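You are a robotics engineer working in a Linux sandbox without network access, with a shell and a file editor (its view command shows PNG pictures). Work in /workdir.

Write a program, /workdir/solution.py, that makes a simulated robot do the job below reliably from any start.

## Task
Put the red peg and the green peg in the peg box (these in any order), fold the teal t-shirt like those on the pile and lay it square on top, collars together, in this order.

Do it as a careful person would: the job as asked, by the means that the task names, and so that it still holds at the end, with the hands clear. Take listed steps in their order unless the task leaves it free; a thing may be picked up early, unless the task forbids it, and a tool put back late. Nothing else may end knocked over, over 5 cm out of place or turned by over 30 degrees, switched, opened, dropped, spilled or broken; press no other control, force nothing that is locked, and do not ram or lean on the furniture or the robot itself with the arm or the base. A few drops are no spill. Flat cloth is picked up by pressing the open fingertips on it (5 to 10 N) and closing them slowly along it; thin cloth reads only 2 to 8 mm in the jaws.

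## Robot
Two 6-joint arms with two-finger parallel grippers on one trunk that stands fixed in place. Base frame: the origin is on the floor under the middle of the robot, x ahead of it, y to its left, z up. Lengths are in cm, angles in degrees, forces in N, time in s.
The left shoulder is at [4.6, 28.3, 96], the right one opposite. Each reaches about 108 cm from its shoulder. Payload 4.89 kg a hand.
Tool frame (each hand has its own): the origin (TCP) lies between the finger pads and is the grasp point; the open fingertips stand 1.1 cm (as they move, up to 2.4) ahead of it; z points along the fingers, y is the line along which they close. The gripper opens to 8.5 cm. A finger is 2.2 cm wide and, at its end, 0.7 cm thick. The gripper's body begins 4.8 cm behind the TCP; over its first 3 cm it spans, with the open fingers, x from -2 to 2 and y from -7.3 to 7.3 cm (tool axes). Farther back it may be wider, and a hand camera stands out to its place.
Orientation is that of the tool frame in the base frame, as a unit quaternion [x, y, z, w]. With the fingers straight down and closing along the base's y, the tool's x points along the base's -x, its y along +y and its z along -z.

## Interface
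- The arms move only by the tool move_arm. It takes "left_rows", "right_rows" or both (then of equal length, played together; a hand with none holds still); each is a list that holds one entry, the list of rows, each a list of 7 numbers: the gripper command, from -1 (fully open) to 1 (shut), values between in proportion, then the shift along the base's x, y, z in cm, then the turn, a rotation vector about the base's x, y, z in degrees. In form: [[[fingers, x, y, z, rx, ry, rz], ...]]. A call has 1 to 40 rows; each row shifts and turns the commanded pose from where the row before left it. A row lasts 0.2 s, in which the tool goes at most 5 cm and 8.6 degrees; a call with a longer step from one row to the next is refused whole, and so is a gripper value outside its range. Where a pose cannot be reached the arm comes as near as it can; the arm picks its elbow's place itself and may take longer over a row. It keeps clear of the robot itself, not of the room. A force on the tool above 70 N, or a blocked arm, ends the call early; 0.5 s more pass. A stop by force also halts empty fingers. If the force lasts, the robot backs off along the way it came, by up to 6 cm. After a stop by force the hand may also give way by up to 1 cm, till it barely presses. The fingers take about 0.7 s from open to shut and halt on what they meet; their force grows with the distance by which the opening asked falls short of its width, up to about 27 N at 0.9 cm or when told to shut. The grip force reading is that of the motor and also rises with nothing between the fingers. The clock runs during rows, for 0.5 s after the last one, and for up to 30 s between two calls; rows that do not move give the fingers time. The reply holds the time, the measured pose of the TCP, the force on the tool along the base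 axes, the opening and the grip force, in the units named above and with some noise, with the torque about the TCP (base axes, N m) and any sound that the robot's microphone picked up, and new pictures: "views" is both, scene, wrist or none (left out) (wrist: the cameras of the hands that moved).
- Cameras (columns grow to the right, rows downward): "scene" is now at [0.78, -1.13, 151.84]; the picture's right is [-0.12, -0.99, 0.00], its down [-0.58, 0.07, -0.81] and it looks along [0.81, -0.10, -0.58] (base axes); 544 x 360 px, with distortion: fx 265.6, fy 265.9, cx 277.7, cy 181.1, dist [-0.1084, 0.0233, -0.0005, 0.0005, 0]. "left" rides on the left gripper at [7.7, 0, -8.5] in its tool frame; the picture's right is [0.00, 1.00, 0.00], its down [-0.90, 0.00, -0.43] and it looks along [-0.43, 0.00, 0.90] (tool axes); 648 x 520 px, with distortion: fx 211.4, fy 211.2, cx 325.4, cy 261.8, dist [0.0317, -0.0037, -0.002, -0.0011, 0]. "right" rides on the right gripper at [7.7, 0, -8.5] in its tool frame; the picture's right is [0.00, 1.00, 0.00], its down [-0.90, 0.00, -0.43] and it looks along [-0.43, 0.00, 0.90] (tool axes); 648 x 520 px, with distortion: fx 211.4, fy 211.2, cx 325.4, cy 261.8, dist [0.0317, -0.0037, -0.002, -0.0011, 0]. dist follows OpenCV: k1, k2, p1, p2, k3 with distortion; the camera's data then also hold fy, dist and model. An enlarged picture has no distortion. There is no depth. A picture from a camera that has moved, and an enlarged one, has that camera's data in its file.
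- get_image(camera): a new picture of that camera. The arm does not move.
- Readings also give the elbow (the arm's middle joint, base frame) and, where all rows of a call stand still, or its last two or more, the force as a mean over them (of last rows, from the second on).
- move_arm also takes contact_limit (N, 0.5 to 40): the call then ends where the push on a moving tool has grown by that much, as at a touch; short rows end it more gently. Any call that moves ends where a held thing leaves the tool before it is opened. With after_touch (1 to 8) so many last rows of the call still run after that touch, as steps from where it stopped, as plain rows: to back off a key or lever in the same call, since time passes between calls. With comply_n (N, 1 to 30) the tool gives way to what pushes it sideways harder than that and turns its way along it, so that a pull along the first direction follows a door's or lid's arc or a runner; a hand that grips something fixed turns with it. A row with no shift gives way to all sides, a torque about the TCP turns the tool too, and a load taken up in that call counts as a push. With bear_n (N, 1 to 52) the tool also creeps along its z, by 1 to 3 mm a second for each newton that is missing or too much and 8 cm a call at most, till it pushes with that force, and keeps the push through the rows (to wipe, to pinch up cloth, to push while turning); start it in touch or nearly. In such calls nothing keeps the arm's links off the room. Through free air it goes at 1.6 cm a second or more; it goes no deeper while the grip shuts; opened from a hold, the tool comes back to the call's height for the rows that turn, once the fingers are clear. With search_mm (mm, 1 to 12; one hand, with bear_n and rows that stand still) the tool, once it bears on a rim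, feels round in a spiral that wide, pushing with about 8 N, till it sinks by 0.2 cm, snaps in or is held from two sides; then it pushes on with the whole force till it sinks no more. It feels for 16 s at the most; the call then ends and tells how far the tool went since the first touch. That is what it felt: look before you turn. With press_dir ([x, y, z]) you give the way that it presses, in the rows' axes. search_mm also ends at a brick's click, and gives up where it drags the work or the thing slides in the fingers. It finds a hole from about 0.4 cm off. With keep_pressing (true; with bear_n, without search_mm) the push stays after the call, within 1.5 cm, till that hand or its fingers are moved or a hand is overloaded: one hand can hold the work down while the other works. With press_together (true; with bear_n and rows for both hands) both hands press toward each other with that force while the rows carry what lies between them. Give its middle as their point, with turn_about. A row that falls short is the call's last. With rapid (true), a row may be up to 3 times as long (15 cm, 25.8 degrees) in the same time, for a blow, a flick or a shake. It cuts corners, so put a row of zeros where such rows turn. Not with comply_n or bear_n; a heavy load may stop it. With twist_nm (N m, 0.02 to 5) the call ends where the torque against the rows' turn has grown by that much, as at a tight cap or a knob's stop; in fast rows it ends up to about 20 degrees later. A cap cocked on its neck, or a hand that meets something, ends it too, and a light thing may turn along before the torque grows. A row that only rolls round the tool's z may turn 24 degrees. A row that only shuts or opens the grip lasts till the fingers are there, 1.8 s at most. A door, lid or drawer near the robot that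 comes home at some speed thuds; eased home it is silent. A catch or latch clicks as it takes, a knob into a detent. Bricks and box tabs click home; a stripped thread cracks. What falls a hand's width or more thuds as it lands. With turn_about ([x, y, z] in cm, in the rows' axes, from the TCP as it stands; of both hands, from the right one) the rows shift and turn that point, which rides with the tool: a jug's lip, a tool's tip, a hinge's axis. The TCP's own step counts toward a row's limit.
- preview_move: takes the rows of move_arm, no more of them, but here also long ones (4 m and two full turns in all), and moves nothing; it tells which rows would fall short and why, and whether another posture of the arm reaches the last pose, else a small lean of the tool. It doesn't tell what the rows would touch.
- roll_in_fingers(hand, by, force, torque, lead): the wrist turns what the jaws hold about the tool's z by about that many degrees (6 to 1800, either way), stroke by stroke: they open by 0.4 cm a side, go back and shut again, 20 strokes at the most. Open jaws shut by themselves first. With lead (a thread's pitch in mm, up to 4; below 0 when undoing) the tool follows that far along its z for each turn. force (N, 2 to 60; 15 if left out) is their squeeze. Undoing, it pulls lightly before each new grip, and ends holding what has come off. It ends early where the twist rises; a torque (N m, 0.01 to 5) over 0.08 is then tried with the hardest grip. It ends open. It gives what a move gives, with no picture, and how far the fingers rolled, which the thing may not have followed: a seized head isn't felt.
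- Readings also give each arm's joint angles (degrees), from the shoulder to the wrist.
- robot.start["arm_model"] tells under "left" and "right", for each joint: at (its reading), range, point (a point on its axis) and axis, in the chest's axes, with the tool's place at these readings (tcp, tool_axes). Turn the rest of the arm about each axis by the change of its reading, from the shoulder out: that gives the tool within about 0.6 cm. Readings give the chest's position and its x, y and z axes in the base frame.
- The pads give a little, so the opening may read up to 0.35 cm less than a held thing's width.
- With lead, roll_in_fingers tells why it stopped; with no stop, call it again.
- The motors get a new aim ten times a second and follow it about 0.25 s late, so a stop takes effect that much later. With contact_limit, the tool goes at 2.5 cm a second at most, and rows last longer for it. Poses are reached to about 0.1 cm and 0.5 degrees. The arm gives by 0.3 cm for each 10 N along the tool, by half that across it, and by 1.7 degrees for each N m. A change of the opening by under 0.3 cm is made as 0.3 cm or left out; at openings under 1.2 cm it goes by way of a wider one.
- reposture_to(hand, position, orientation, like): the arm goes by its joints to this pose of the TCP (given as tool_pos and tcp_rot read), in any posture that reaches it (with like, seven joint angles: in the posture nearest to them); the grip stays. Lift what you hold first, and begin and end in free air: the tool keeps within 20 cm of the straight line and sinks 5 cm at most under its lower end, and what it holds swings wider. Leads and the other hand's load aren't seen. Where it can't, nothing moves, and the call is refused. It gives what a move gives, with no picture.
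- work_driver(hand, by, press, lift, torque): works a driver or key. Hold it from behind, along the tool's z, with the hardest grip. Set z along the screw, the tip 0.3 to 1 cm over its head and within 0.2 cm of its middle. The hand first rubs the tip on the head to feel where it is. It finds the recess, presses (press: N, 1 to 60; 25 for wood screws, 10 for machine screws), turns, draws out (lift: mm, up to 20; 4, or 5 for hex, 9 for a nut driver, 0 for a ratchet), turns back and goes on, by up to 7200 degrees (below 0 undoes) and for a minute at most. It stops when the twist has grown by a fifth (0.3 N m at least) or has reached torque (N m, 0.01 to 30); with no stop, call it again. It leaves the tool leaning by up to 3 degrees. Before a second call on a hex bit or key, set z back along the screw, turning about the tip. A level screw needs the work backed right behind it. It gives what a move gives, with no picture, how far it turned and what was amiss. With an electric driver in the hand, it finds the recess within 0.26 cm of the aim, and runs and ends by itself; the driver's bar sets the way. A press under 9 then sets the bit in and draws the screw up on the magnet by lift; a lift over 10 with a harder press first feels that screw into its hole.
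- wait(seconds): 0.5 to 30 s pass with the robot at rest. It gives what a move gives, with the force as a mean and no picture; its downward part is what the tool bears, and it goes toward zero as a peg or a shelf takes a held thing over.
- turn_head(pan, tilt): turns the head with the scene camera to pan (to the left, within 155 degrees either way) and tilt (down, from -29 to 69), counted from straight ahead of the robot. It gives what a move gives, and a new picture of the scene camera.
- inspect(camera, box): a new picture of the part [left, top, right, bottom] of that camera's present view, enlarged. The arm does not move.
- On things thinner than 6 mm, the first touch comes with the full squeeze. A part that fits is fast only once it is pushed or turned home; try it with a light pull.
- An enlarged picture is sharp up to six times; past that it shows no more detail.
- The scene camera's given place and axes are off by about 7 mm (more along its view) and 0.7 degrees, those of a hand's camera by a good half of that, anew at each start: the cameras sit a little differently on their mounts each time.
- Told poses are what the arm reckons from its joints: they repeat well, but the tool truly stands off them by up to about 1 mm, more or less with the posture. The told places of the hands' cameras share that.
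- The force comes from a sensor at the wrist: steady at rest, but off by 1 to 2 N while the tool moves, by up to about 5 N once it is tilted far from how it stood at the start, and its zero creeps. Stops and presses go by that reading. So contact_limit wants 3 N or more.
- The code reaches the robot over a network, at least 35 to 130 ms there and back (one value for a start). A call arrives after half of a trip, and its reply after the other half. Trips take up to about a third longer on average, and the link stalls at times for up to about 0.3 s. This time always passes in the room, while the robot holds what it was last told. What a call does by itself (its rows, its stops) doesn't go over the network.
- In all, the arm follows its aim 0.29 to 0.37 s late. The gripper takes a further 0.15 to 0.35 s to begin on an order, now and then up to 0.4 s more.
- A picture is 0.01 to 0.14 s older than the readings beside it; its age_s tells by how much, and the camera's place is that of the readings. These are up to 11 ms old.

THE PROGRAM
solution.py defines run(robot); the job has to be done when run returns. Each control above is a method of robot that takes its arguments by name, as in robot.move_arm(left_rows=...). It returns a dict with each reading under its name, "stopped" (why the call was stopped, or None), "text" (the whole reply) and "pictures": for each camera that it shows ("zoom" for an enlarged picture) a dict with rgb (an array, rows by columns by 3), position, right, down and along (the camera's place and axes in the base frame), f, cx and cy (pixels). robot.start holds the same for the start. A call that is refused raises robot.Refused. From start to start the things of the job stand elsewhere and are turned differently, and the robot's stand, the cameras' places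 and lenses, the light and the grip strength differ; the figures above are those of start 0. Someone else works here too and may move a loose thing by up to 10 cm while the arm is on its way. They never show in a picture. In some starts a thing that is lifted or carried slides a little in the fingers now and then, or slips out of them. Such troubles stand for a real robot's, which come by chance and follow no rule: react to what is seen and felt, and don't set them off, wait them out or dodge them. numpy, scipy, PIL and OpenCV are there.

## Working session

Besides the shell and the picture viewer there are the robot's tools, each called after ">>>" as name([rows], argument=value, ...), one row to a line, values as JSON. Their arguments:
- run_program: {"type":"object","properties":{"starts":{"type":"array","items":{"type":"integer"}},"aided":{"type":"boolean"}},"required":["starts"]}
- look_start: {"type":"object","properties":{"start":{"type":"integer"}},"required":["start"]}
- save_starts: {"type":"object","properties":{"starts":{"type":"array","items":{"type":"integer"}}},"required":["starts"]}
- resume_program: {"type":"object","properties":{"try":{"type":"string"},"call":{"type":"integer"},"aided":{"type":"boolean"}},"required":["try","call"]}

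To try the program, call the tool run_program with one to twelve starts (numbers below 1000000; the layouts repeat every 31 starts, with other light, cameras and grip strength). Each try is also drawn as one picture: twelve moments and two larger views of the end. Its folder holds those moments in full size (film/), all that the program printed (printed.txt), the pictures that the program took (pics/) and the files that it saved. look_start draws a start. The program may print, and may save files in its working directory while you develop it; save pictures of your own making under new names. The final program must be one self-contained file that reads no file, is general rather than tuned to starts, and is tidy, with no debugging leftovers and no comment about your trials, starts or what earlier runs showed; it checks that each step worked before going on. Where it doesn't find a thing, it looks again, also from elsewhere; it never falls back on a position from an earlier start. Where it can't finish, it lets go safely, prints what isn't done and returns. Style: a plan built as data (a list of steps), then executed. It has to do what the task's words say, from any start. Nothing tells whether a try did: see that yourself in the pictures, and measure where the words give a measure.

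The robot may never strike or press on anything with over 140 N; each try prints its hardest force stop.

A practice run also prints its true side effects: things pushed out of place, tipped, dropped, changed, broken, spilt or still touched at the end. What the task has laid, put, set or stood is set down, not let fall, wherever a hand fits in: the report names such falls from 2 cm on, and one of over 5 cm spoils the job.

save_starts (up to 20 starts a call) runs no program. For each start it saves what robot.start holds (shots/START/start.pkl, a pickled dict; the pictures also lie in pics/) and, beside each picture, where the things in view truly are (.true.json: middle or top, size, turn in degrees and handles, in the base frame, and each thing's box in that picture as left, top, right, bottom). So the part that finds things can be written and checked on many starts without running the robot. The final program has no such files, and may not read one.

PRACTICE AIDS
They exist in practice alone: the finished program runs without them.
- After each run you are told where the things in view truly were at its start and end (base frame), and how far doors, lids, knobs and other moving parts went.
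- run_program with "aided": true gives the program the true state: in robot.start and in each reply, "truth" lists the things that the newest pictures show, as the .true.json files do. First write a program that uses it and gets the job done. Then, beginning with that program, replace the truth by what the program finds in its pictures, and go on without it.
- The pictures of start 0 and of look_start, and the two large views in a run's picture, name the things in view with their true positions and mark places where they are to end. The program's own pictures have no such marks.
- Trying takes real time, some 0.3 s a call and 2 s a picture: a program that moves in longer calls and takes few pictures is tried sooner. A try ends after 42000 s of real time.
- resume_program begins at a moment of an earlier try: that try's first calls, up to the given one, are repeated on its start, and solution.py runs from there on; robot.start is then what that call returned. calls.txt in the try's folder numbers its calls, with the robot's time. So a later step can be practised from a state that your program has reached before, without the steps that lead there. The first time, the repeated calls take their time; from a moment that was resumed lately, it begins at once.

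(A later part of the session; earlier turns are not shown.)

```bash
cd /workdir/dev; sed -n 1,420p p3_job.py
```

```text
# ---------------------------------------------------------------- the job

Push = namedtuple('Push', 'cost hand path end')


def pushes(pile, home):
    """The pushes within reach that take the pile towards its place, each against one of its sides."""
    twist, found = wrap(home.az - pile.az), []
    for quarter in range(4):
        face = pile.facing(pile.az + 90 * quarter)
        halfway = face.moved(0, 0, twist / 2)
        ahead, left = halfway.local(home.origin)
        ahead = max(ahead, 0.1)
        left = np.clip(left, -0.5 * ahead, 0.5 * ahead)
        end = halfway.moved(ahead, left, twist / 2)
        back, aside = -face.length / 2 - 1.3, -face.length / 2 * left / ahead
        stations = [(face, back - 4), (face, back), (end, back), (end, back - 4)]
        for hand in HANDS:
            yaw = natural_yaw(hand, face.at(back), face.az) - face.az

            def path(lean):
                tips = [(frame.at(along, aside, 1.0 + lean / 25), frame.az) for frame, along in stations]
                return [(tip, leaned(hand, tip, tool(az + yaw, 18, az), lean)) for tip, az in tips]

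            lean = least_tilt(lambda lean: [(hand, *pose) for pose in path(lean)], most=14)
            if lean is not None:
                cost = gap(end.origin, home.origin) + 0.03 * lean + 0.003 * gap(end.origin, arm_base(hand))
                found.append(Push(cost, hand, path(lean), pile.placed(end.origin, home.az)))
    return found


class Job:
    """The steps of the job, and what they know of the table."""

    def __init__(self, robot):
        self.robot, self.arms = robot, Arms(robot)
        self.z = USUAL_TABLE_HEIGHT
        self.table = None           # on the near edge, facing inward
        self.table_span = None      # how far the table runs to the right and to the left of that frame
        self.lane = None            # on the near edge, in the middle of the work area
        self.places = {}            # where each thing was last seen
        self.box_home = self.pile_home = self.pile = None
        self.pile_height = PILE_HEIGHT
        self.rider = None           # outline of the laid shirt in the pile's frame
        self.fold_width = self.fold_length = None
        self.sides = [1, 1, -1]     # on which side the shirt's first corner is taken, try by try
        self.shirt = None           # at the collar, facing the hem
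        self.outline = None         # the shirt's points in that frame
        self.packet = None          # the folded shirt, facing its collar
        self.deeper = 0.0           # what a pinch that missed a layer adds to the next

    # ------------------------------------------------------------ moving about

    def above(self, point, height):
        return level(point, self.z + height)

    def travel(self, goals, clear=12.0):
        """Go to {hand: (tip, rot, opening)} through free air, by way of a height that clears the things."""
        arms, rise, halfway, over = self.arms, {}, {}, {}
        for hand, (tip, rot, *_) in goals.items():
            start = arms.tip(hand)
            if start[2] < self.z + clear:
                rise[hand] = (self.above(start, clear),)
            over[hand] = (level(tip, max(tip[2], self.z + clear)), *goals[hand][1:])
            if (rot * arms.rot(hand).inv()).magnitude() > np.radians(110):
                middle = (level(start, max(start[2], self.z + clear)) + over[hand][0]) / 2
                halfway[hand] = (middle, tool(outward(hand, middle)))
        down = {hand: goal for hand, goal in goals.items() if goal[0][2] < self.z + clear}
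        arms.move(*[dict(key, step=step) for key, step in ((rise, 4.9), (halfway, 10), (over, 10), (down, 4.9)) if key],
                  pause())

    def parked(self, hand):
        return vec(45, 52 * SIDE[hand], self.z + 31), tool(-20 * SIDE[hand]), OPEN

    def alone(self, hand, pose):
        """Goals for one hand, with the other out of its way unless it is holding something."""
        other = OTHER[hand]
        busy = self.arms.holds(other) or gap(self.arms.tip(other), self.parked(other)[0]) < 2
        return {hand: pose} if busy else {hand: pose, other: self.parked(other)}

    def park(self):
        self.travel({hand: self.parked(hand) for hand in HANDS})

    def touch(self, hand, depth):
        """Go down till the fingertips touch; gives their height."""
        arms = self.arms
        if not arms.move({hand: (arms.tip(hand) - depth * UP,), 'step': 0.5}, feel=4):
            raise Trouble('felt nothing under the fingers')
        return arms.tip(hand)[2] - corner_drop(arms.rot(hand))

    # ------------------------------------------------------------ looking

    def picture(self, camera):
        return self.robot.get_image(camera=camera)['pictures'][camera]

    def view(self, point, height=26.0, back=0.0, tilt=0.0, hand=None, az=None):
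        """A picture from a hand that stands over a point, or that far back from it."""
        hand = hand or nearest_hand(point)
        az = outward(hand, point) if az is None else az
        tip = self.above(point - back * heading(az), height)
        for _ in range(20):
            if slack(hand, tip, tool(az, tilt)) > 0.8:
                break
            tip = tip - heading(outward(hand, tip))
        self.travel(self.alone(hand, (tip, tool(az, tilt), OPEN)))
        return self.picture(hand)

    def detect(self, thing, picture, centre, half, scale=4):
        if thing == 'box':
            return see_box(Top(picture, centre, self.z + BOX_HEIGHT, half, scale), self.z)
        if thing == 'pile':
            return see_pile(Top(picture, centre, self.z + self.pile_height - 1, half, scale), self.z)
        top = Top(picture, centre, self.z + PEG_THICKNESS / 2, half, scale)
        if thing == 'shirt':
            blob = see_shirt(top)
            return None if blob is None else Frame((*top.grid[blob].mean(0), self.z), 0)
        return see_peg(top, thing, self.z)

    def glance(self, pan):
        """Look over the table with the head and note what shows."""
        picture = self.robot.turn_head(pan=pan, tilt=40)['pictures']['scene']
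        centre = self.places.get('shirt', 90 * heading(pan))
        for thing in ('shirt', 'box', 'pile', 'red', 'green'):
            found = self.detect(thing, picture, centre, 65, 3)
            if found:
                self.places[thing] = found.origin
        return picture

    def find(self, thing):
        """See a thing from close above; if it isn't where it was, search with the head and the hands."""
        shirt = self.places['shirt']
        searches = [None, 0, shirt, shirt + 25 * self.table.y, shirt - 25 * self.table.y, 30, -30]
        for search in searches:
            if isinstance(search, int):
                self.park()
                self.glance(search)
            elif search is not None:
                found = self.detect(thing, self.view(search, 36, 10), search, 55, 3)
                if not found:
                    continue
                self.places[thing] = found.origin
            for _ in range(2):
                place = self.places.get(thing)
                if place is None:
                    break
                height, back = (30, -2) if thing == 'pile' else (22, -3)
                found = self.detect(thing, self.view(place, height, back), place, 30)
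                if not found:
                    break
                self.places[thing] = found.origin
                if gap(found.origin, place) < 5:
                    return found
        raise Trouble(f'cannot find the {thing}' + (' peg' if thing in ('red', 'green') else ''))

    def look_at_lane(self, ahead, height=38.0, left=0.0):
        """The shirt from above: the top view and the shirt's patch in it."""
        spot = self.lane.at(ahead, left)
        for hand in sorted(HANDS, key=lambda hand: gap(spot, arm_base(hand))):
            top = Top(self.view(spot, height, 0, 12, hand, self.lane.az), self.lane.at(22, left), self.z + 0.5)
            blob = see_shirt(top)
            if blob is not None:
                self.places['shirt'] = vec(*top.grid[blob].mean(0), self.z)
                return top, blob
        self.park()
        self.glance(0)
        raise Trouble('cannot see the shirt')

    def survey(self):
        self.park()
        for pan in (0, -30, 30):
            self.glance(pan)
            if len(self.places) == 5:
                break
        if 'shirt' not in self.places:
            raise Trouble('cannot find the shirt')
        heap = self.places['shirt']
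        scene = self.glance(round(azimuth(heap)))
        for back in (12, 22, 4):
            picture = self.view(heap, 34, back)
            self.table = see_edge(Top(picture, heap, self.z, 55, 3), heap)
            if self.table:
                break
        else:
            raise Trouble("cannot find the table's edge")
        self.feel_table(Top(picture, heap, self.z, 55, 3))
        self.table = see_edge(Top(picture, heap, self.z, 55, 3), heap) or self.table
        self.table.origin[2] = self.z
        top = Top(scene, heap, self.z, 90, 2)
        bare = self.table.local(top.grid[max(top.blobs(top.cleaned(top.table, 2), 500, 1e5), key=np.sum)])
        self.table_span = np.percentile(bare[np.abs(bare[:, 0] - 22) < 14, 1], [0.3, 99.7])
        self.lane = self.table

    def feel_table(self, top):
        free = ndimage.distance_transform_edt(top.table) / top.scale
        spot = top.grid.reshape(-1, 2)[np.argmax(np.minimum(free, 7) - 0.05 * np.linalg.norm(top.grid, axis=-1))]
        spot = self.above(spot, 8)
        hand = nearest_hand(spot)
        self.travel(self.alone(hand, (spot, tool(outward(hand, spot)), 3.2)))
        self.z = self.touch(hand, 18)

    # ------------------------------------------------------------ pegs

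    def stow_peg(self, colour):
        for _ in range(7):
            box, peg = self.find('box'), self.find(colour)
            if (np.abs(box.local(peg.origin)) < vec(box.length, box.width) / 2 - 1.5).all():
                return
            hand, tilt, relay = self.plan_carry(peg, box)
            try:
                if self.take_peg(hand, colour, peg, tilt):
                    self.carry_peg(hand, colour, box, tilt, relay)
            except Trouble:
                self.let_go()
        raise Trouble(f'the {colour} peg does not get into the box')

    def plan_carry(self, peg, box):
        """The hand and its tilt, and a spot to hand the peg on if no hand reaches both it and the box."""
        def tilt_for(hand, goal, axis):
            return least_tilt(lambda t: [(hand, self.above(p, h), tool(natural_yaw(hand, p, az), t))
                                         for p, az in ((peg.origin, peg.az), (goal, axis)) for h in (0.5, 9)], most=28)

        def towards_box(hand):
            return box.facing(outward(hand, box.origin)).az

        ways = [(tilt_for(hand, box.origin + 2 * heading(outward(hand, box.origin)), towards_box(hand)), hand, None)
                for hand in HANDS]
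        if all(way[0] is None for way in ways):
            relay = self.table.moved(5.5, self.table.local(self.places['shirt'])[1], 90)
            ways = [(tilt_for(hand, relay.origin, relay.az), hand, relay) for hand in HANDS]
        ways = [way for way in ways if way[0] is not None]
        if not ways:
            raise Trouble('a peg is out of reach')
        tilt, hand, relay = min(ways, key=lambda way: (way[0], gap(peg.origin, arm_base(way[1]))))
        return hand, tilt, relay

    def take_peg(self, hand, colour, peg, tilt):
        arms = self.arms
        rot = tool(natural_yaw(hand, peg.origin, peg.az), tilt)
        self.travel(self.alone(hand, (self.above(peg.origin, 0.5) - 6 * rot.apply(UP), rot, 4.6)))
        now = self.detect(colour, self.picture(hand), peg.origin, 16, 6)
        if not now or gap(now.origin, peg.origin) > 2 or abs(wrap(now.az - peg.az, 180)) > 20:
            return False
        rot = turn(UP, wrap(now.az - peg.az, 180)) * rot
        grip = self.above(now.origin, 0.35 + corner_drop(rot))
        arms.move({hand: (grip - 3.5 * rot.apply(UP), rot)})
        if arms.move({hand: (grip,), 'step': 0.5}, feel=8) and arms.tip(hand)[2] > grip[2] + 0.6:
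            return False
        arms.move(jaws(0, [hand], 2), pause())
        if not 0.5 < arms.width(hand) < 2.6:
            arms.move(jaws(4.6, [hand]))
            return False
        return True

    def carry_peg(self, hand, colour, box, tilt, relay):
        arms = self.arms
        goal = relay or box.facing(outward(hand, box.origin))
        rot = tool(natural_yaw(hand, goal.origin, goal.az), tilt)
        heap = self.table.local(self.places['shirt'])[1]
        keys = [{hand: (self.above(arms.tip(hand), 5),)}]
        if not relay and (self.table.local(arms.tip(hand))[1] - heap) * (self.table.local(goal.origin)[1] - heap) < 0:
            keys.append({hand: (self.table.at(7, heap, 5.5),)})
        hover = self.above(goal.origin, 5 if relay else 9)
        arms.move(*keys, {hand: (hover + (0 if relay else 1) * heading(azimuth(hover)), rot)}, pause())
        spot, floor = goal.origin, 0.0
        if not relay:
            picture = self.picture(hand)
            now = self.detect('box', picture, box.origin, 24)
            if now and gap(now.origin, box.origin) > 3:
                self.places['box'] = now.origin
                return self.carry_peg(hand, colour, now, tilt, None)
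            spot, floor = goal.at(0, 2.0 if colour == 'red' else -2.0), 0.4
        self.places[colour] = spot
        low = self.above(spot, floor + 0.4 + corner_drop(rot))
        arms.move({hand: (low + 5 * UP,)})
        if arms.move({hand: (low,), 'step': 0.5}, feel=5) and arms.tip(hand)[2] > low[2] + 2.2:
            arms.move({hand: (low + 8 * UP,)})
            raise Trouble('the peg struck something')
        arms.move(jaws(2.9, [hand]), pause(), {hand: (low + 8 * UP,)})

    # ------------------------------------------------------------ making room

    def make_room(self):
        table = self.table
        box, pile = self.find('box'), self.find('pile')
        self.fold_width = self.fold_width or pile.width + 0.2
        self.fold_length = self.fold_length or pile.length + 1.0
        box_side, pile_side = table.local(box.corners())[:, 1].min(), table.local(pile.corners())[:, 1].max()
        box_room = self.table_span[1] - table.local(box.origin)[1] - 9
        pile_room = table.local(pile.origin)[1] - self.table_span[0] - 14

        def shifts(left):
            return max(left + 24.5 - box_side, 0), max(pile_side - left + 26, 0)

        def merit(left):
            box_shift, pile_shift = shifts(left)
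            excess = max(box_shift - box_room, 0) + max(pile_shift - pile_room, 0)
            stacking = min(slack(*pose) for pose in listed(pair(table.moved(0, left - 24), 19, 8, 15, 0, 34)))
            return (0.4 * min(reach(table.moved(0, left), 4), 44) + min(stacking, 2)
                    - excess - 0.02 * box_shift - 0.06 * pile_shift)

        left = max(np.arange(-40.0, 40.0), key=lambda v: merit(v) - 0.005 * abs(2 * v - box_side - pile_side))
        self.lane = table.moved(0, left)
        box_shift, pile_shift = shifts(left)
        if pile_shift > 1.5:
            self.slide_pile(Frame(pile.origin - min(pile_shift + 1, pile_room) * table.y, pile.az))
        if box_shift > 1.5:
            self.box_home = self.box_home or box
            self.move_box(Frame(box.origin + min(box_shift + 1, box_room) * table.y, box.az))

    def move_box(self, goal):
        """Take the box by a wall and set it down at the goal."""
        arms = self.arms
        for _ in range(4):
            box = self.find('box').facing(goal.az)
            if gap(box.origin, goal.origin) < 1.5 and abs(wrap(box.az - goal.az)) < 8:
                return
            hand, ways = nearest_hand((box.origin + goal.origin) / 2), []
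            for a, b in ((1, 0), (0, 1), (-1, 0), (0, -1)):
                wall = (a * (box.length / 2 - 0.4), b * (box.width / 2 - 0.4), 2.2)
                rot = upright(hand, [box.at(*wall), goal.at(*wall)], box.az + 90 * abs(a), most=26)
                if rot is not None:
                    ways.append((gap(box.at(*wall), arm_base(hand)) - 100 * rot.apply(-UP)[2], wall, rot))
            if not ways:
                raise Trouble('the box is out of reach')
            _, wall, rot = min(ways, key=lambda way: way[0])
            self.travel(self.alone(hand, (box.at(*wall) + 3.5 * UP, rot, 3.4)))
            if arms.move({hand: (box.at(*wall),), 'step': 0.5}, feel=6):
                continue
            arms.move(jaws(0, [hand], 2), pause())
            try:
                if arms.holds(hand):
                    self.places['box'] = goal.origin
                    arms.move({hand: (goal.at(*wall) + 0.1 * UP, turn(UP, wrap(goal.az - box.az)) * rot), 'step': 2}, pause())
            except Trouble:
                self.places['box'] = level(arms.tip(hand), self.z)
            arms.move(jaws(3, [hand]), pause())
        raise Trouble('the box does not go where it should')

    def restore_box(self):
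        if self.box_home:
            self.move_box(self.box_home)
            self.box_home = None

    # ------------------------------------------------------------ the pile

    def track_pile(self, expected):
        """The pile's frame, from the outline of the uppermost shirt over the table."""
        z = self.z + self.pile_height + (-1 if self.rider is None else 1)
        self.places['pile'] = expected.origin
        for height, back in ((32, -2), (38, 8)):
            top = Top(self.view(expected.origin, height, back), expected.origin, z, 32)
            shrink = (top.z - self.z) / (top.eye[2] - self.z)
            below = top.grid + (top.grid - top.eye[:2]) * shrink / (1 - shrink)
            ahead, left = np.moveaxis(self.table.local(below), -1, 0)
            usable = (ahead > 1) & (left > self.table_span[0] + 3)
            if self.rider is None:
                cloth = top.cleaned(top.closed(top.cleaned(top.white & usable, 0.4) | top.red, 0.6), 2)
                blob = min(top.blobs(cloth, 150, 900), key=lambda blob: gap(top.grid[blob].mean(0), expected.origin),
                           default=None)
                line = rect_line(self.pile_home)
            else:
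                blob, line, usable = see_shirt(top), self.rider, None
            if blob is not None:
                guesses = [Frame(origin, expected.az + angle) for angle in (-20, -10, 0, 10, 20)
                           for origin in (expected.origin, top.grid[blob].mean(0))]
                found, misfit = top.fit(blob, [line], guesses, self.z, usable)
                if misfit < 0.8:
                    self.places['pile'] = found.origin
                    return self.pile_home.placed(found.origin, found.az)
        raise Trouble('cannot make out the pile')

    def slide_pile(self, goal):
        """Press on the bare pile and draw it along."""
        arms = self.arms
        if self.pile_home is None:
            self.pile_home = self.pile = self.find('pile')
        for _ in range(4):
            pile = self.pile = self.track_pile(self.pile)
            if gap(pile.origin, goal.origin) < 1.8 and abs(wrap(pile.az - goal.az)) < 6:
                return
            hand = nearest_hand((pile.origin + goal.origin) / 2)
            rot = upright(hand, [pile.at(0, 0, 9), goal.at(0, 0, 6)], pile.az)
            if rot is None:
                raise Trouble('the pile is out of reach')
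            self.travel(self.alone(hand, (pile.at(0, 0, self.pile_height + 2.5), rot, 8.0)))
            self.pile_height = self.touch(hand, 6) - self.z
            press = arms.tip(hand) - 0.65 * UP
            self.pile = pile.placed(goal.origin, goal.az)
            arms.move({hand: (press,)}, pause(),
                      {hand: (level(goal.origin, press[2]), turn(UP, wrap(goal.az - pile.az)) * rot), 'step': 1.6}, pause())
        raise Trouble('the pile does not slide')

    def fetch_pile(self):
        """Bring the pile beside the folded shirt, as far in on the table as both hands can still lay it."""
        side = self.lane.local(self.packet.corners())[:, 1].min() - self.fold_width / 2 - 3.5
        for ahead in np.arange(10.0, 5.0, -1):
            goal = self.lane.moved(ahead, side)
            if least_tilt(lambda lean: listed(pair(goal, 11, self.pile_height + 2, 15, 0, lean)), 14, 26):
                break
        self.slide_pile(goal)

    def restore_pile(self):
        """Push the pile back by its sides, with the fingers spread so that it keeps its direction."""
        home = self.pile_home
        if home is None:
            return
        for attempt in range(8):
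            pile = self.pile = self.track_pile(self.pile)
            if gap(pile.origin, home.origin) < 1.2 + 0.3 * attempt and abs(wrap(home.az - pile.az)) < 5 + attempt:
                return
            ways = pushes(pile, home)
            if not ways:
                raise Trouble('the pile is out of reach')
            push = min(ways, key=lambda way: way.cost + 3 * min(then.cost for then in [way] + pushes(way.end, home)))
            hand, (tip, rot) = push.hand, push.path[0]
            self.travel(self.alone(hand, (tip + 3 * UP, rot, 7.5)), clear=15)
            self.pile = push.end
            self.arms.move({hand: push.path[0]}, *[{hand: pose, 'step': 1.5} for pose in push.path[1:3]], pause(),
```

```bash
cd /workdir/dev; sed -n 421,1000p p3_job.py
```

```text
                           {hand: push.path[3]})
        raise Trouble('the pile is not back in its place')

    # ------------------------------------------------------------ handling cloth

    def pinch(self, spots, opening=3.2, height=0.05, clear=10.0):
        """Press the open fingertips on the cloth at {hand: (point, rot)} and close them along it."""
        arms = self.arms
        low = {hand: (point + (height + corner_drop(rot)) * UP, rot, opening) for hand, (point, rot) in spots.items()}
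        goals = {hand: (tip + 2.2 * UP, rot, opening) for hand, (tip, rot, _) in low.items()}
        self.travel(self.alone(*next(iter(goals.items()))) if len(goals) == 1 else goals, clear)
        arms.move(dict(low, rows=2), pause(), jaws(0, spots, 4), pause())
        self.check_hold(spots)

    def check_hold(self, hands=HANDS):
        if not all(self.arms.holds(hand) for hand in hands):
            raise Trouble('a hand has no cloth')

    def let_go(self):
        """Set down on the table whatever the hands hold, and open them."""
        arms = self.arms
        holding = [hand for hand in HANDS if arms.holds(hand)]
        try:
            if holding and self.lane:
                middle = self.lane.local(np.mean([arms.tip(hand) for hand in holding], 0))
                spots = {hand: self.lane.local(arms.tip(hand)) - middle for hand in holding}
                height = max(arms.tip(hand)[2] for hand in holding) - self.z
                ahead, left = max(middle[0], 24 if height > 12 else 6), np.clip(middle[1], -12, 12)
                for up in (max(height, 8), 3):
                    arms.move({hand: (self.lane.at(ahead + a, left + 0.7 * b, up), tool(self.lane.az - 60 * SIDE[hand]))
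                               for hand, (a, b) in spots.items()}, feel=None if up > 3 else 8)
        except Trouble:
            pass
        arms.move(jaws(4.5, rows=2), pause())

    def take_corner(self, hand, top, blob, direction, bite):
        """Pinch the corner of the shirt that lies farthest in a direction."""
        points = top.grid[blob]
        points = points[self.table.local(points)[:, 0] > 1]
        points = points[np.linalg.norm(points - arm_base(hand)[:2], axis=1) < 103]
        if not len(points):
            raise Trouble('the shirt is out of reach')
        reach = points @ direction[:2]
        corner = points[reach > reach.max() - 0.5].mean(0)
        out = azimuth(corner - points[np.linalg.norm(points - corner, axis=1) < 6].mean(0))
        spot = self.above(corner, 0) - (bite - 1.6) * heading(out)
        rot = upright(hand, [spot], out + 90)
        self.pinch({hand: (spot, stretched(hand, spot, tool(natural_yaw(hand, spot, out + 90))) if rot is None else rot)},
                   clear=11)

    def over_the_edge(self, width, left=0.0):
        """Keys that hang the held shirt before the table and draw it up over the edge, which smooths it."""
        lane = self.lane.moved(0, left)
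        return [pair(lane, ahead, up, width) for ahead, up in ((-6, 30), (-4, 16), (6, 9), (24, 8))]

    def spread(self):
        """Hang the shirt by a sleeve, take the sleeve that trails, and lay it stretched between the two."""
        arms, lane, span = self.arms, self.lane, SLEEVE_SPAN
        side = self.sides.pop(0) if self.sides else -1
        left = lane.local(self.places['shirt'])[1]
        self.take_corner('left', *self.look_at_lane(10, 36, left + 4 * side), side * lane.y, 2.8)
        rot = tool(lane.az - 60)
        arms.move({'left': (self.above(arms.tip('left'), 18),)}, {'left': (lane.at(15, -6, 62), rot), 'step': 6}, pause(3),
                  {'left': (lane.at(15, -8, 56),)}, {'left': (lane.at(15, 22, 35), rot), 'step': 3.5}, pause())
        self.check_hold(['left'])
        end = lane.at(14, -7)
        top = Top(self.view(end - 2 * lane.y, 22, 0, 0, 'right', lane.az), end, self.z + 0.5, 30)
        blob = max(top.blobs(top.cleaned(top.teal, 0.4), 30, 1e4), key=np.sum, default=None)
        if blob is None:
            raise Trouble('cannot see the trailing corner')
        self.take_corner('right', top, blob, -lane.y, 2.1)
        arms.move({'right': (lane.at(14, -10, 20),), 'left': (lane.at(14, 24, 42),)},
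                  pair(lane, 10, 42, span - 8), pair(lane, 2, 37, span), pause())
        self.check_hold()
        arms.move(*self.over_the_edge(span, -1), {'left': (lane.at(39, 23, 1.5),), 'right': (lane.at(39, 23 - span, 9),)},
                  {'right': (lane.at(39, -20, 2),)})
        self.check_hold()
        arms.move(jaws(4.5, rows=2), pause())
        self.find_hem()

    def find_hem(self):
        """Note where the shirt lies, if it lies face up with its hem free on the robot's side."""
        top, blob = self.look_at_lane(9, 40)
        guesses = [Frame(point, az) for point in top.contour(blob)[::4] for az in self.lane.az + np.arange(144, 217, 6)]
        hem, misfit = top.fit(blob, [hem_line(BODY_HALF_WIDTH, 14, 0)], guesses, self.z)
        self.shirt = hem.moved(-SHIRT_LENGTH)
        if misfit > 0.45:
            raise Trouble('the shirt does not lie flat')
        near = np.linalg.norm(top.grid - hem.at(-PRINT_FROM_HEM)[:2], axis=-1) < 7
        if top.area(blob & top.red & near) < 8:
            self.sides = []
            raise Trouble('the shirt does not lie face up')

    def flip(self, hand, hinge, rot):
        """Carry the held edge over a point of its fold, lay it down on the other side and let go."""
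        out = level(self.arms.tip(hand) - hinge, 0)
        radius = np.linalg.norm(out)
        lift, *arc = (hinge + a * out + (b * radius + 1) * UP for a, b in ((0.9, 0.55), (0.1, 0.85), (-0.6, 0.55)))
        end = hinge - out + (1.2 + corner_drop(rot)) * UP
        self.arms.move({hand: (lift,), 'step': 4}, *[{hand: (tip, rot), 'step': 4} for tip in arc], {hand: (end, rot), 'step': 3},
                       {hand: (end - 0.5 * out / radius, rot, 3.5), 'rows': 2}, pause(2), {hand: (end - 2 * out / radius, rot)})

    def turn_over(self):
        """Take the shirt by its hem, draw it onto the table again face down, and turn the hem's corners in."""
        arms, lane, width = self.arms, self.lane, 2 * HEM_HOLD
        hem = self.shirt.moved(SHIRT_LENGTH, 0, 180)
        self.pinch(pair(hem, 0.8, 0, width))
        width += 0.5
        line = self.fold_width / 2 - HEM_MARGIN
        far = min(reach(lane, 2 * line - HEM_HOLD) + 1.5, reach(lane, HEM_HOLD) - 1)
        tilt = least_tilt(lambda t: listed(pair(lane, far, 2.5, width, t)), most=38) or 38
        arms.move({hand: (self.above(arms.tip(hand), 8),) for hand in HANDS}, pair(lane, 14, 30, width),
                  pair(lane, 12, 50, width), dict(pair(lane, -6, 50, width), step=3), pause(2))
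        self.check_hold()
        arms.move(*self.over_the_edge(width), dict(pair(lane, far - 6, 4, width, tilt), step=4),
                  dict(pair(lane, far, 2.2, width, tilt), step=2))
        self.check_hold()
        for hand in HANDS:
            hinge = lane.at(far - 0.75, SIDE[hand] * line)
            end = lane.at(far - 1.5, SIDE[hand] * (2 * line - HEM_HOLD - 1), 2)
            self.flip(hand, hinge, stretched(hand, end, tool(lane.az - SIDE[hand] * (90 - ROLL))))
            arms.move({hand: (arms.tip(hand) + 4 * UP - lane.x,)}, {hand: pair(lane, far - 8, 9, 24, 25)[hand], 'step': 10})
        if far < SHIRT_LENGTH - 2:
            self.slide_on(SHIRT_LENGTH - 0.5 - far)

    def slide_on(self, distance):
        """Press on the turned-in corners, cameras uppermost, and slide the shirt on till its collar lies on the table."""
        lane, across = self.lane, 8.0
        end = min(reach(lane, across, SLIDE_TILT), SHIRT_LENGTH - 3)
        ends = {hand: lane.at(end, SIDE[hand] * across, 1) for hand in HANDS}
        rots = {hand: stretched(hand, tip, tool(outward(hand, tip) - 155 * SIDE[hand])) for hand, tip in ends.items()}

        def key(ahead, up):
            return {hand: (lane.at(ahead, SIDE[hand] * across, up + corner_drop(rot)), rot, 0) for hand, rot in rots.items()}

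        self.arms.move(dict(key(end - distance - 1, 6), step=10), pause())
        self.arms.move(key(end - distance, 2.2), dict(key(end - distance, SLIDE_H), rows=2), pause(),
                       dict(key(end, SLIDE_H), step=1.5), pause())
        self.arms.move(key(end - 2, 5), dict(pair(lane, end - 12, 14, 30, 20), step=10))

    # ------------------------------------------------------------ folding

    def fit_shirt(self, lines):
        """See the shirt, face down with its collar at the table's edge; gives the misfit of these lines."""
        top, blob = self.look_at_lane(9, 40)
        guesses = [self.lane.moved(ahead, left, angle) for ahead in (-2, 0, 2) for left in (-2, 0, 2) for angle in (-4, 0, 4)]
        self.shirt, misfit = top.fit(blob, lines, guesses, self.z)
        self.outline = self.shirt.local(top.grid[blob])
        t, s = np.moveaxis(self.shirt.local(top.grid), -1, 0)
        body = (t > 5) & (t < SHIRT_LENGTH - 5) & (np.abs(s) < 7) & top.seen
        if top.area(body & ~blob) > 30 or abs(wrap(self.shirt.az - self.lane.az)) > 12:
            raise Trouble('the shirt does not lie flat')
        return misfit

    def edge_at(self, side, t):
        across = side * self.outline[np.abs(self.outline[:, 0] - t) < 1.1, 1]
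        return np.percentile(across, 99) if len(across) else 0.0

    def fold_in(self, side, t, edge):
        """Pinch the shirt's edge at t and turn it over the line of the side fold."""
        shirt, line = self.shirt, min(self.fold_width / 2 - FOLD_MARGIN, edge - 4.2)
        for along in np.arange(t, t - 8, -1.0):
            spots = [shirt.at(along, side * (edge - 0.8)), shirt.at(along, side * (2 * line - edge), 1)]
            ways = [(hand, upright(hand, spots, shirt.az, most=42)) for hand in HANDS]
            ways = sorted((way for way in ways if way[1] is not None), key=lambda way: gap(spots[0], arm_base(way[0])))
            if ways:
                break
        else:
            raise Trouble("the shirt's side is out of reach")
        hand, rot = ways[0]
        self.pinch({hand: (spots[0], rot)})
        self.flip(hand, shirt.at(along, side * (line + 0.8)), rot)

    def fold_sides(self):
        half = self.fold_width / 2 - 0.6
        self.fit_shirt([collar_line(14.4), hem_line(half, 3)])
        for side in (1, -1):
            self.fold_in(side, ARMPIT_HOLD, self.edge_at(side, ARMPIT_HOLD))
        for attempt in range(4):
            misfit = self.fit_shirt([collar_line(half), hem_line(half, SHIRT_LENGTH - 3)])
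            edge, side, t = max((self.edge_at(side, t), side, t) for side in (1, -1) for t in np.arange(4.0, SHIRT_LENGTH - 1))
            if edge < half + 2.2 + 0.3 * attempt:
                break
            self.fold_in(side, t, edge + 0.5)
        if misfit > 0.9:
            raise Trouble('the sides are not folded straight')

    def lying_cloth(self, line):
        """The cloth that lies along a line, in that frame, seen by a hand that holds the rest of it up."""
        top = Top(self.picture('left'), line.origin, line.origin[2] + 0.6, 24)
        points = line.local(top.grid[top.cleaned(top.teal, 0.5)])
        return points[np.abs(points[:, 1]) < self.fold_width / 2]

    def lay_collar(self, line, depth, key):
        """Turn the held collar end over, so that it ends at the frame's origin, and let go."""
        free = self.fold_length - depth - 0.5
        arc = [dict(key(line, (a - 1) * free - depth, b * free + 1.5), step=step)
               for a, b, step in ((0.05, 0.85, 4.9), (0.6, 0.62, 4.9), (0.9, 0.22, 4.9), (1.0, 0.05, 2))]
        self.arms.move(*arc, pause())
        self.check_hold()
        self.arms.move(jaws(4, rows=2), pause(2), dict(key(line, 3.5 - depth, 2.2), step=1.5))

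    def fold_half(self):
        """Draw the strip nearer by its collar end, and turn that end over onto the hem."""
        strip, (depth, opening, width) = self.shirt, COLLAR_PINCH
        self.pinch(pair(strip, depth - opening / 2, 0, width, 0, 14), opening, 0.1)

        def key(frame, ahead, up):
            return pair(frame, ahead, up, width + 0.8, 0, 14)

        edge = strip.moved(-self.lane.local(strip.origin)[0])
        self.arms.move(dict(key(edge, 6, 8), step=3), dict(key(edge, -1, 15), step=3), dict(key(edge, -5, 18), step=2), pause())
        self.check_hold()
        hem = edge.moved(SHIRT_LENGTH - 19.5)
        points = self.lying_cloth(hem)
        ends = [points[np.abs(points[:, 1] - left) < 0.6, 0].max(initial=-6) for left in range(-6, 7, 2)]
        hem = hem.moved(np.clip(np.median(ends), -6, 6))
        self.lay_collar(hem.moved(-OVERLAP), depth, key)
        self.packet = Rect(hem.at(-self.fold_length / 2), hem.az, self.fold_length, self.fold_width)
        self.measure_packet()

    def measure_packet(self):
        """See the folded shirt where it was laid, and check its size and its corners."""
        like = Rect(self.packet.origin, self.packet.az, self.fold_length, self.fold_width)
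        height = like.origin[2] - self.z
        top = Top(self.view(like.origin, height + 26, -2, az=like.az), like.origin, like.origin[2] + 1, 30)
        blob = see_shirt(top)
        packet, excess = (None, None) if blob is None else see_packet(top, blob, like)
        if packet is None:
            raise Trouble('cannot see the folded shirt')
        self.packet = packet
        self.places['shirt'] = level(packet.origin, self.z)
        if height > 0:
            line = self.pile.local(top.contour(blob)[::6])
            clockwise = np.sum(line[:-1, 0] * line[1:, 1] - line[:-1, 1] * line[1:, 0]) < 0
            self.rider = list(line if clockwise else line[::-1])
        if max(abs(packet.length - like.length), abs(packet.width - like.width)) > 2.5 or excess > 2.5:
            raise Trouble('the fold is not square')

    def stack(self):
        """Take the folded shirt by its collar end, through all layers, and lay it on the pile."""
        arms, packet, (depth, opening, width) = self.arms, self.packet, PACKET_PINCH
        depth, opening = depth + self.deeper, opening + self.deeper

        def key(frame, ahead, up, apart=0.6):
            poses = {}
            for hand in HANDS:
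                lean = least_tilt(lambda lean: [(hand, *pair(frame, -1.5, 2, width, 0, lean)[hand])], 14) or 34
                poses[hand] = pair(frame, ahead, up, width + apart, 0, lean)[hand]
            return poses

        collar, hang = packet.moved(packet.length / 2), packet.length - depth
        self.pinch(key(collar, opening / 2 - depth, 0, 0), opening, PACKET_H, self.pile_height + 6)
        arms.move(dict(key(collar, -depth - 1, 7), step=3), dict(key(collar, -depth - 9, hang - 2), step=4), pause())
        self.check_hold()
        if (self.lying_cloth(collar)[:, 0] > -depth - 1).sum() > 200:
            self.deeper = min(self.deeper + 1.2, 2.4)
            self.lay_collar(collar.moved(-0.5), depth, key)
            self.measure_packet()
            raise Trouble('the hands missed a layer')
        top = self.pile.moved(packet.length / 2 + 0.4)
        top.origin[2] += self.pile_height
        lifted = top.origin[2] - collar.origin[2] + hang + 4
        drape = [(-hang - 3, hang - 3, 3), (-hang + 2, hang - 4, 3), (-0.5 * hang, 0.62 * hang, 3), (-4, 5, 3), (0, 2.2, 1.5)]
        arms.move(key(collar, -depth - 13, lifted), dict(key(top, -depth - hang - 3, hang + 4), step=4), pause(2),
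                  *[dict(key(top, ahead - depth, up), step=step) for ahead, up, step in drape], pause())
        self.check_hold()
        arms.move(jaws(4, rows=2), pause(2), dict(key(top, 3.5 - depth, 2.6), step=1.5))
        self.packet = packet.placed(top.at(-packet.length / 2), top.az)
        self.check_stack()

    def check_stack(self):
        pile = self.pile
        self.measure_packet()
        wanted = Rect(pile.at(0.5), pile.az, self.fold_length, self.fold_width)
        if np.abs(pile.local(self.packet.corners()) - pile.local(wanted.corners())).max() > 2.2:
            raise Trouble('the shirt is not square on the pile')


HEM_MARGIN, ROLL, SLIDE_H, SLIDE_TILT, OVERLAP, PACKET_H = 1.0, 90, 0.0, 54, 0.4, 0.05

Step = namedtuple('Step', 'name action arguments tries again_from tidying', defaults=((), 2, None, False))

PLAN = [
    Step('look over the table', Job.survey),
    Step('put the red peg in the box', Job.stow_peg, ('red',)),
    Step('put the green peg in the box', Job.stow_peg, ('green',)),
    Step('make room for folding', Job.make_room),
    Step('spread the shirt', Job.spread, tries=8),
    Step('turn it face down', Job.turn_over, tries=4, again_from=Job.spread),
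    Step('fold its sides in', Job.fold_sides, tries=3, again_from=Job.spread),
    Step('fold it in half', Job.fold_half, tries=3, again_from=Job.spread),
    Step('bring the pile within reach', Job.fetch_pile),
    Step('lay the shirt on the pile', Job.stack, tries=3),
    Step('push the pile back', Job.restore_pile, tidying=True),
    Step('put the box back', Job.restore_box, tidying=True),
    Step('take the hands clear', Job.park, tidying=True),
]


def run(robot):
    job, failures, undone, index = Job(robot), Counter(), [], 0
    while index < len(PLAN):
        step = PLAN[index]
        index += 1
        if undone and not step.tidying:
            undone.append(step.name)
            continue
        try:
            step.action(job, *step.arguments)
        except (Trouble, robot.Refused) as trouble:
            print(f'{step.name}: {trouble}')
            failures[step.name] += 1
            try:
                job.let_go()
            except (Trouble, robot.Refused):
                pass
            if failures[step.name] >= step.tries:
                undone.append(step.name)
            else:
                index = [other.action for other in PLAN].index(step.again_from) if step.again_from else index - 1
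    print('Not done: ' + '; '.join(undone) if undone else 'Done.')
```

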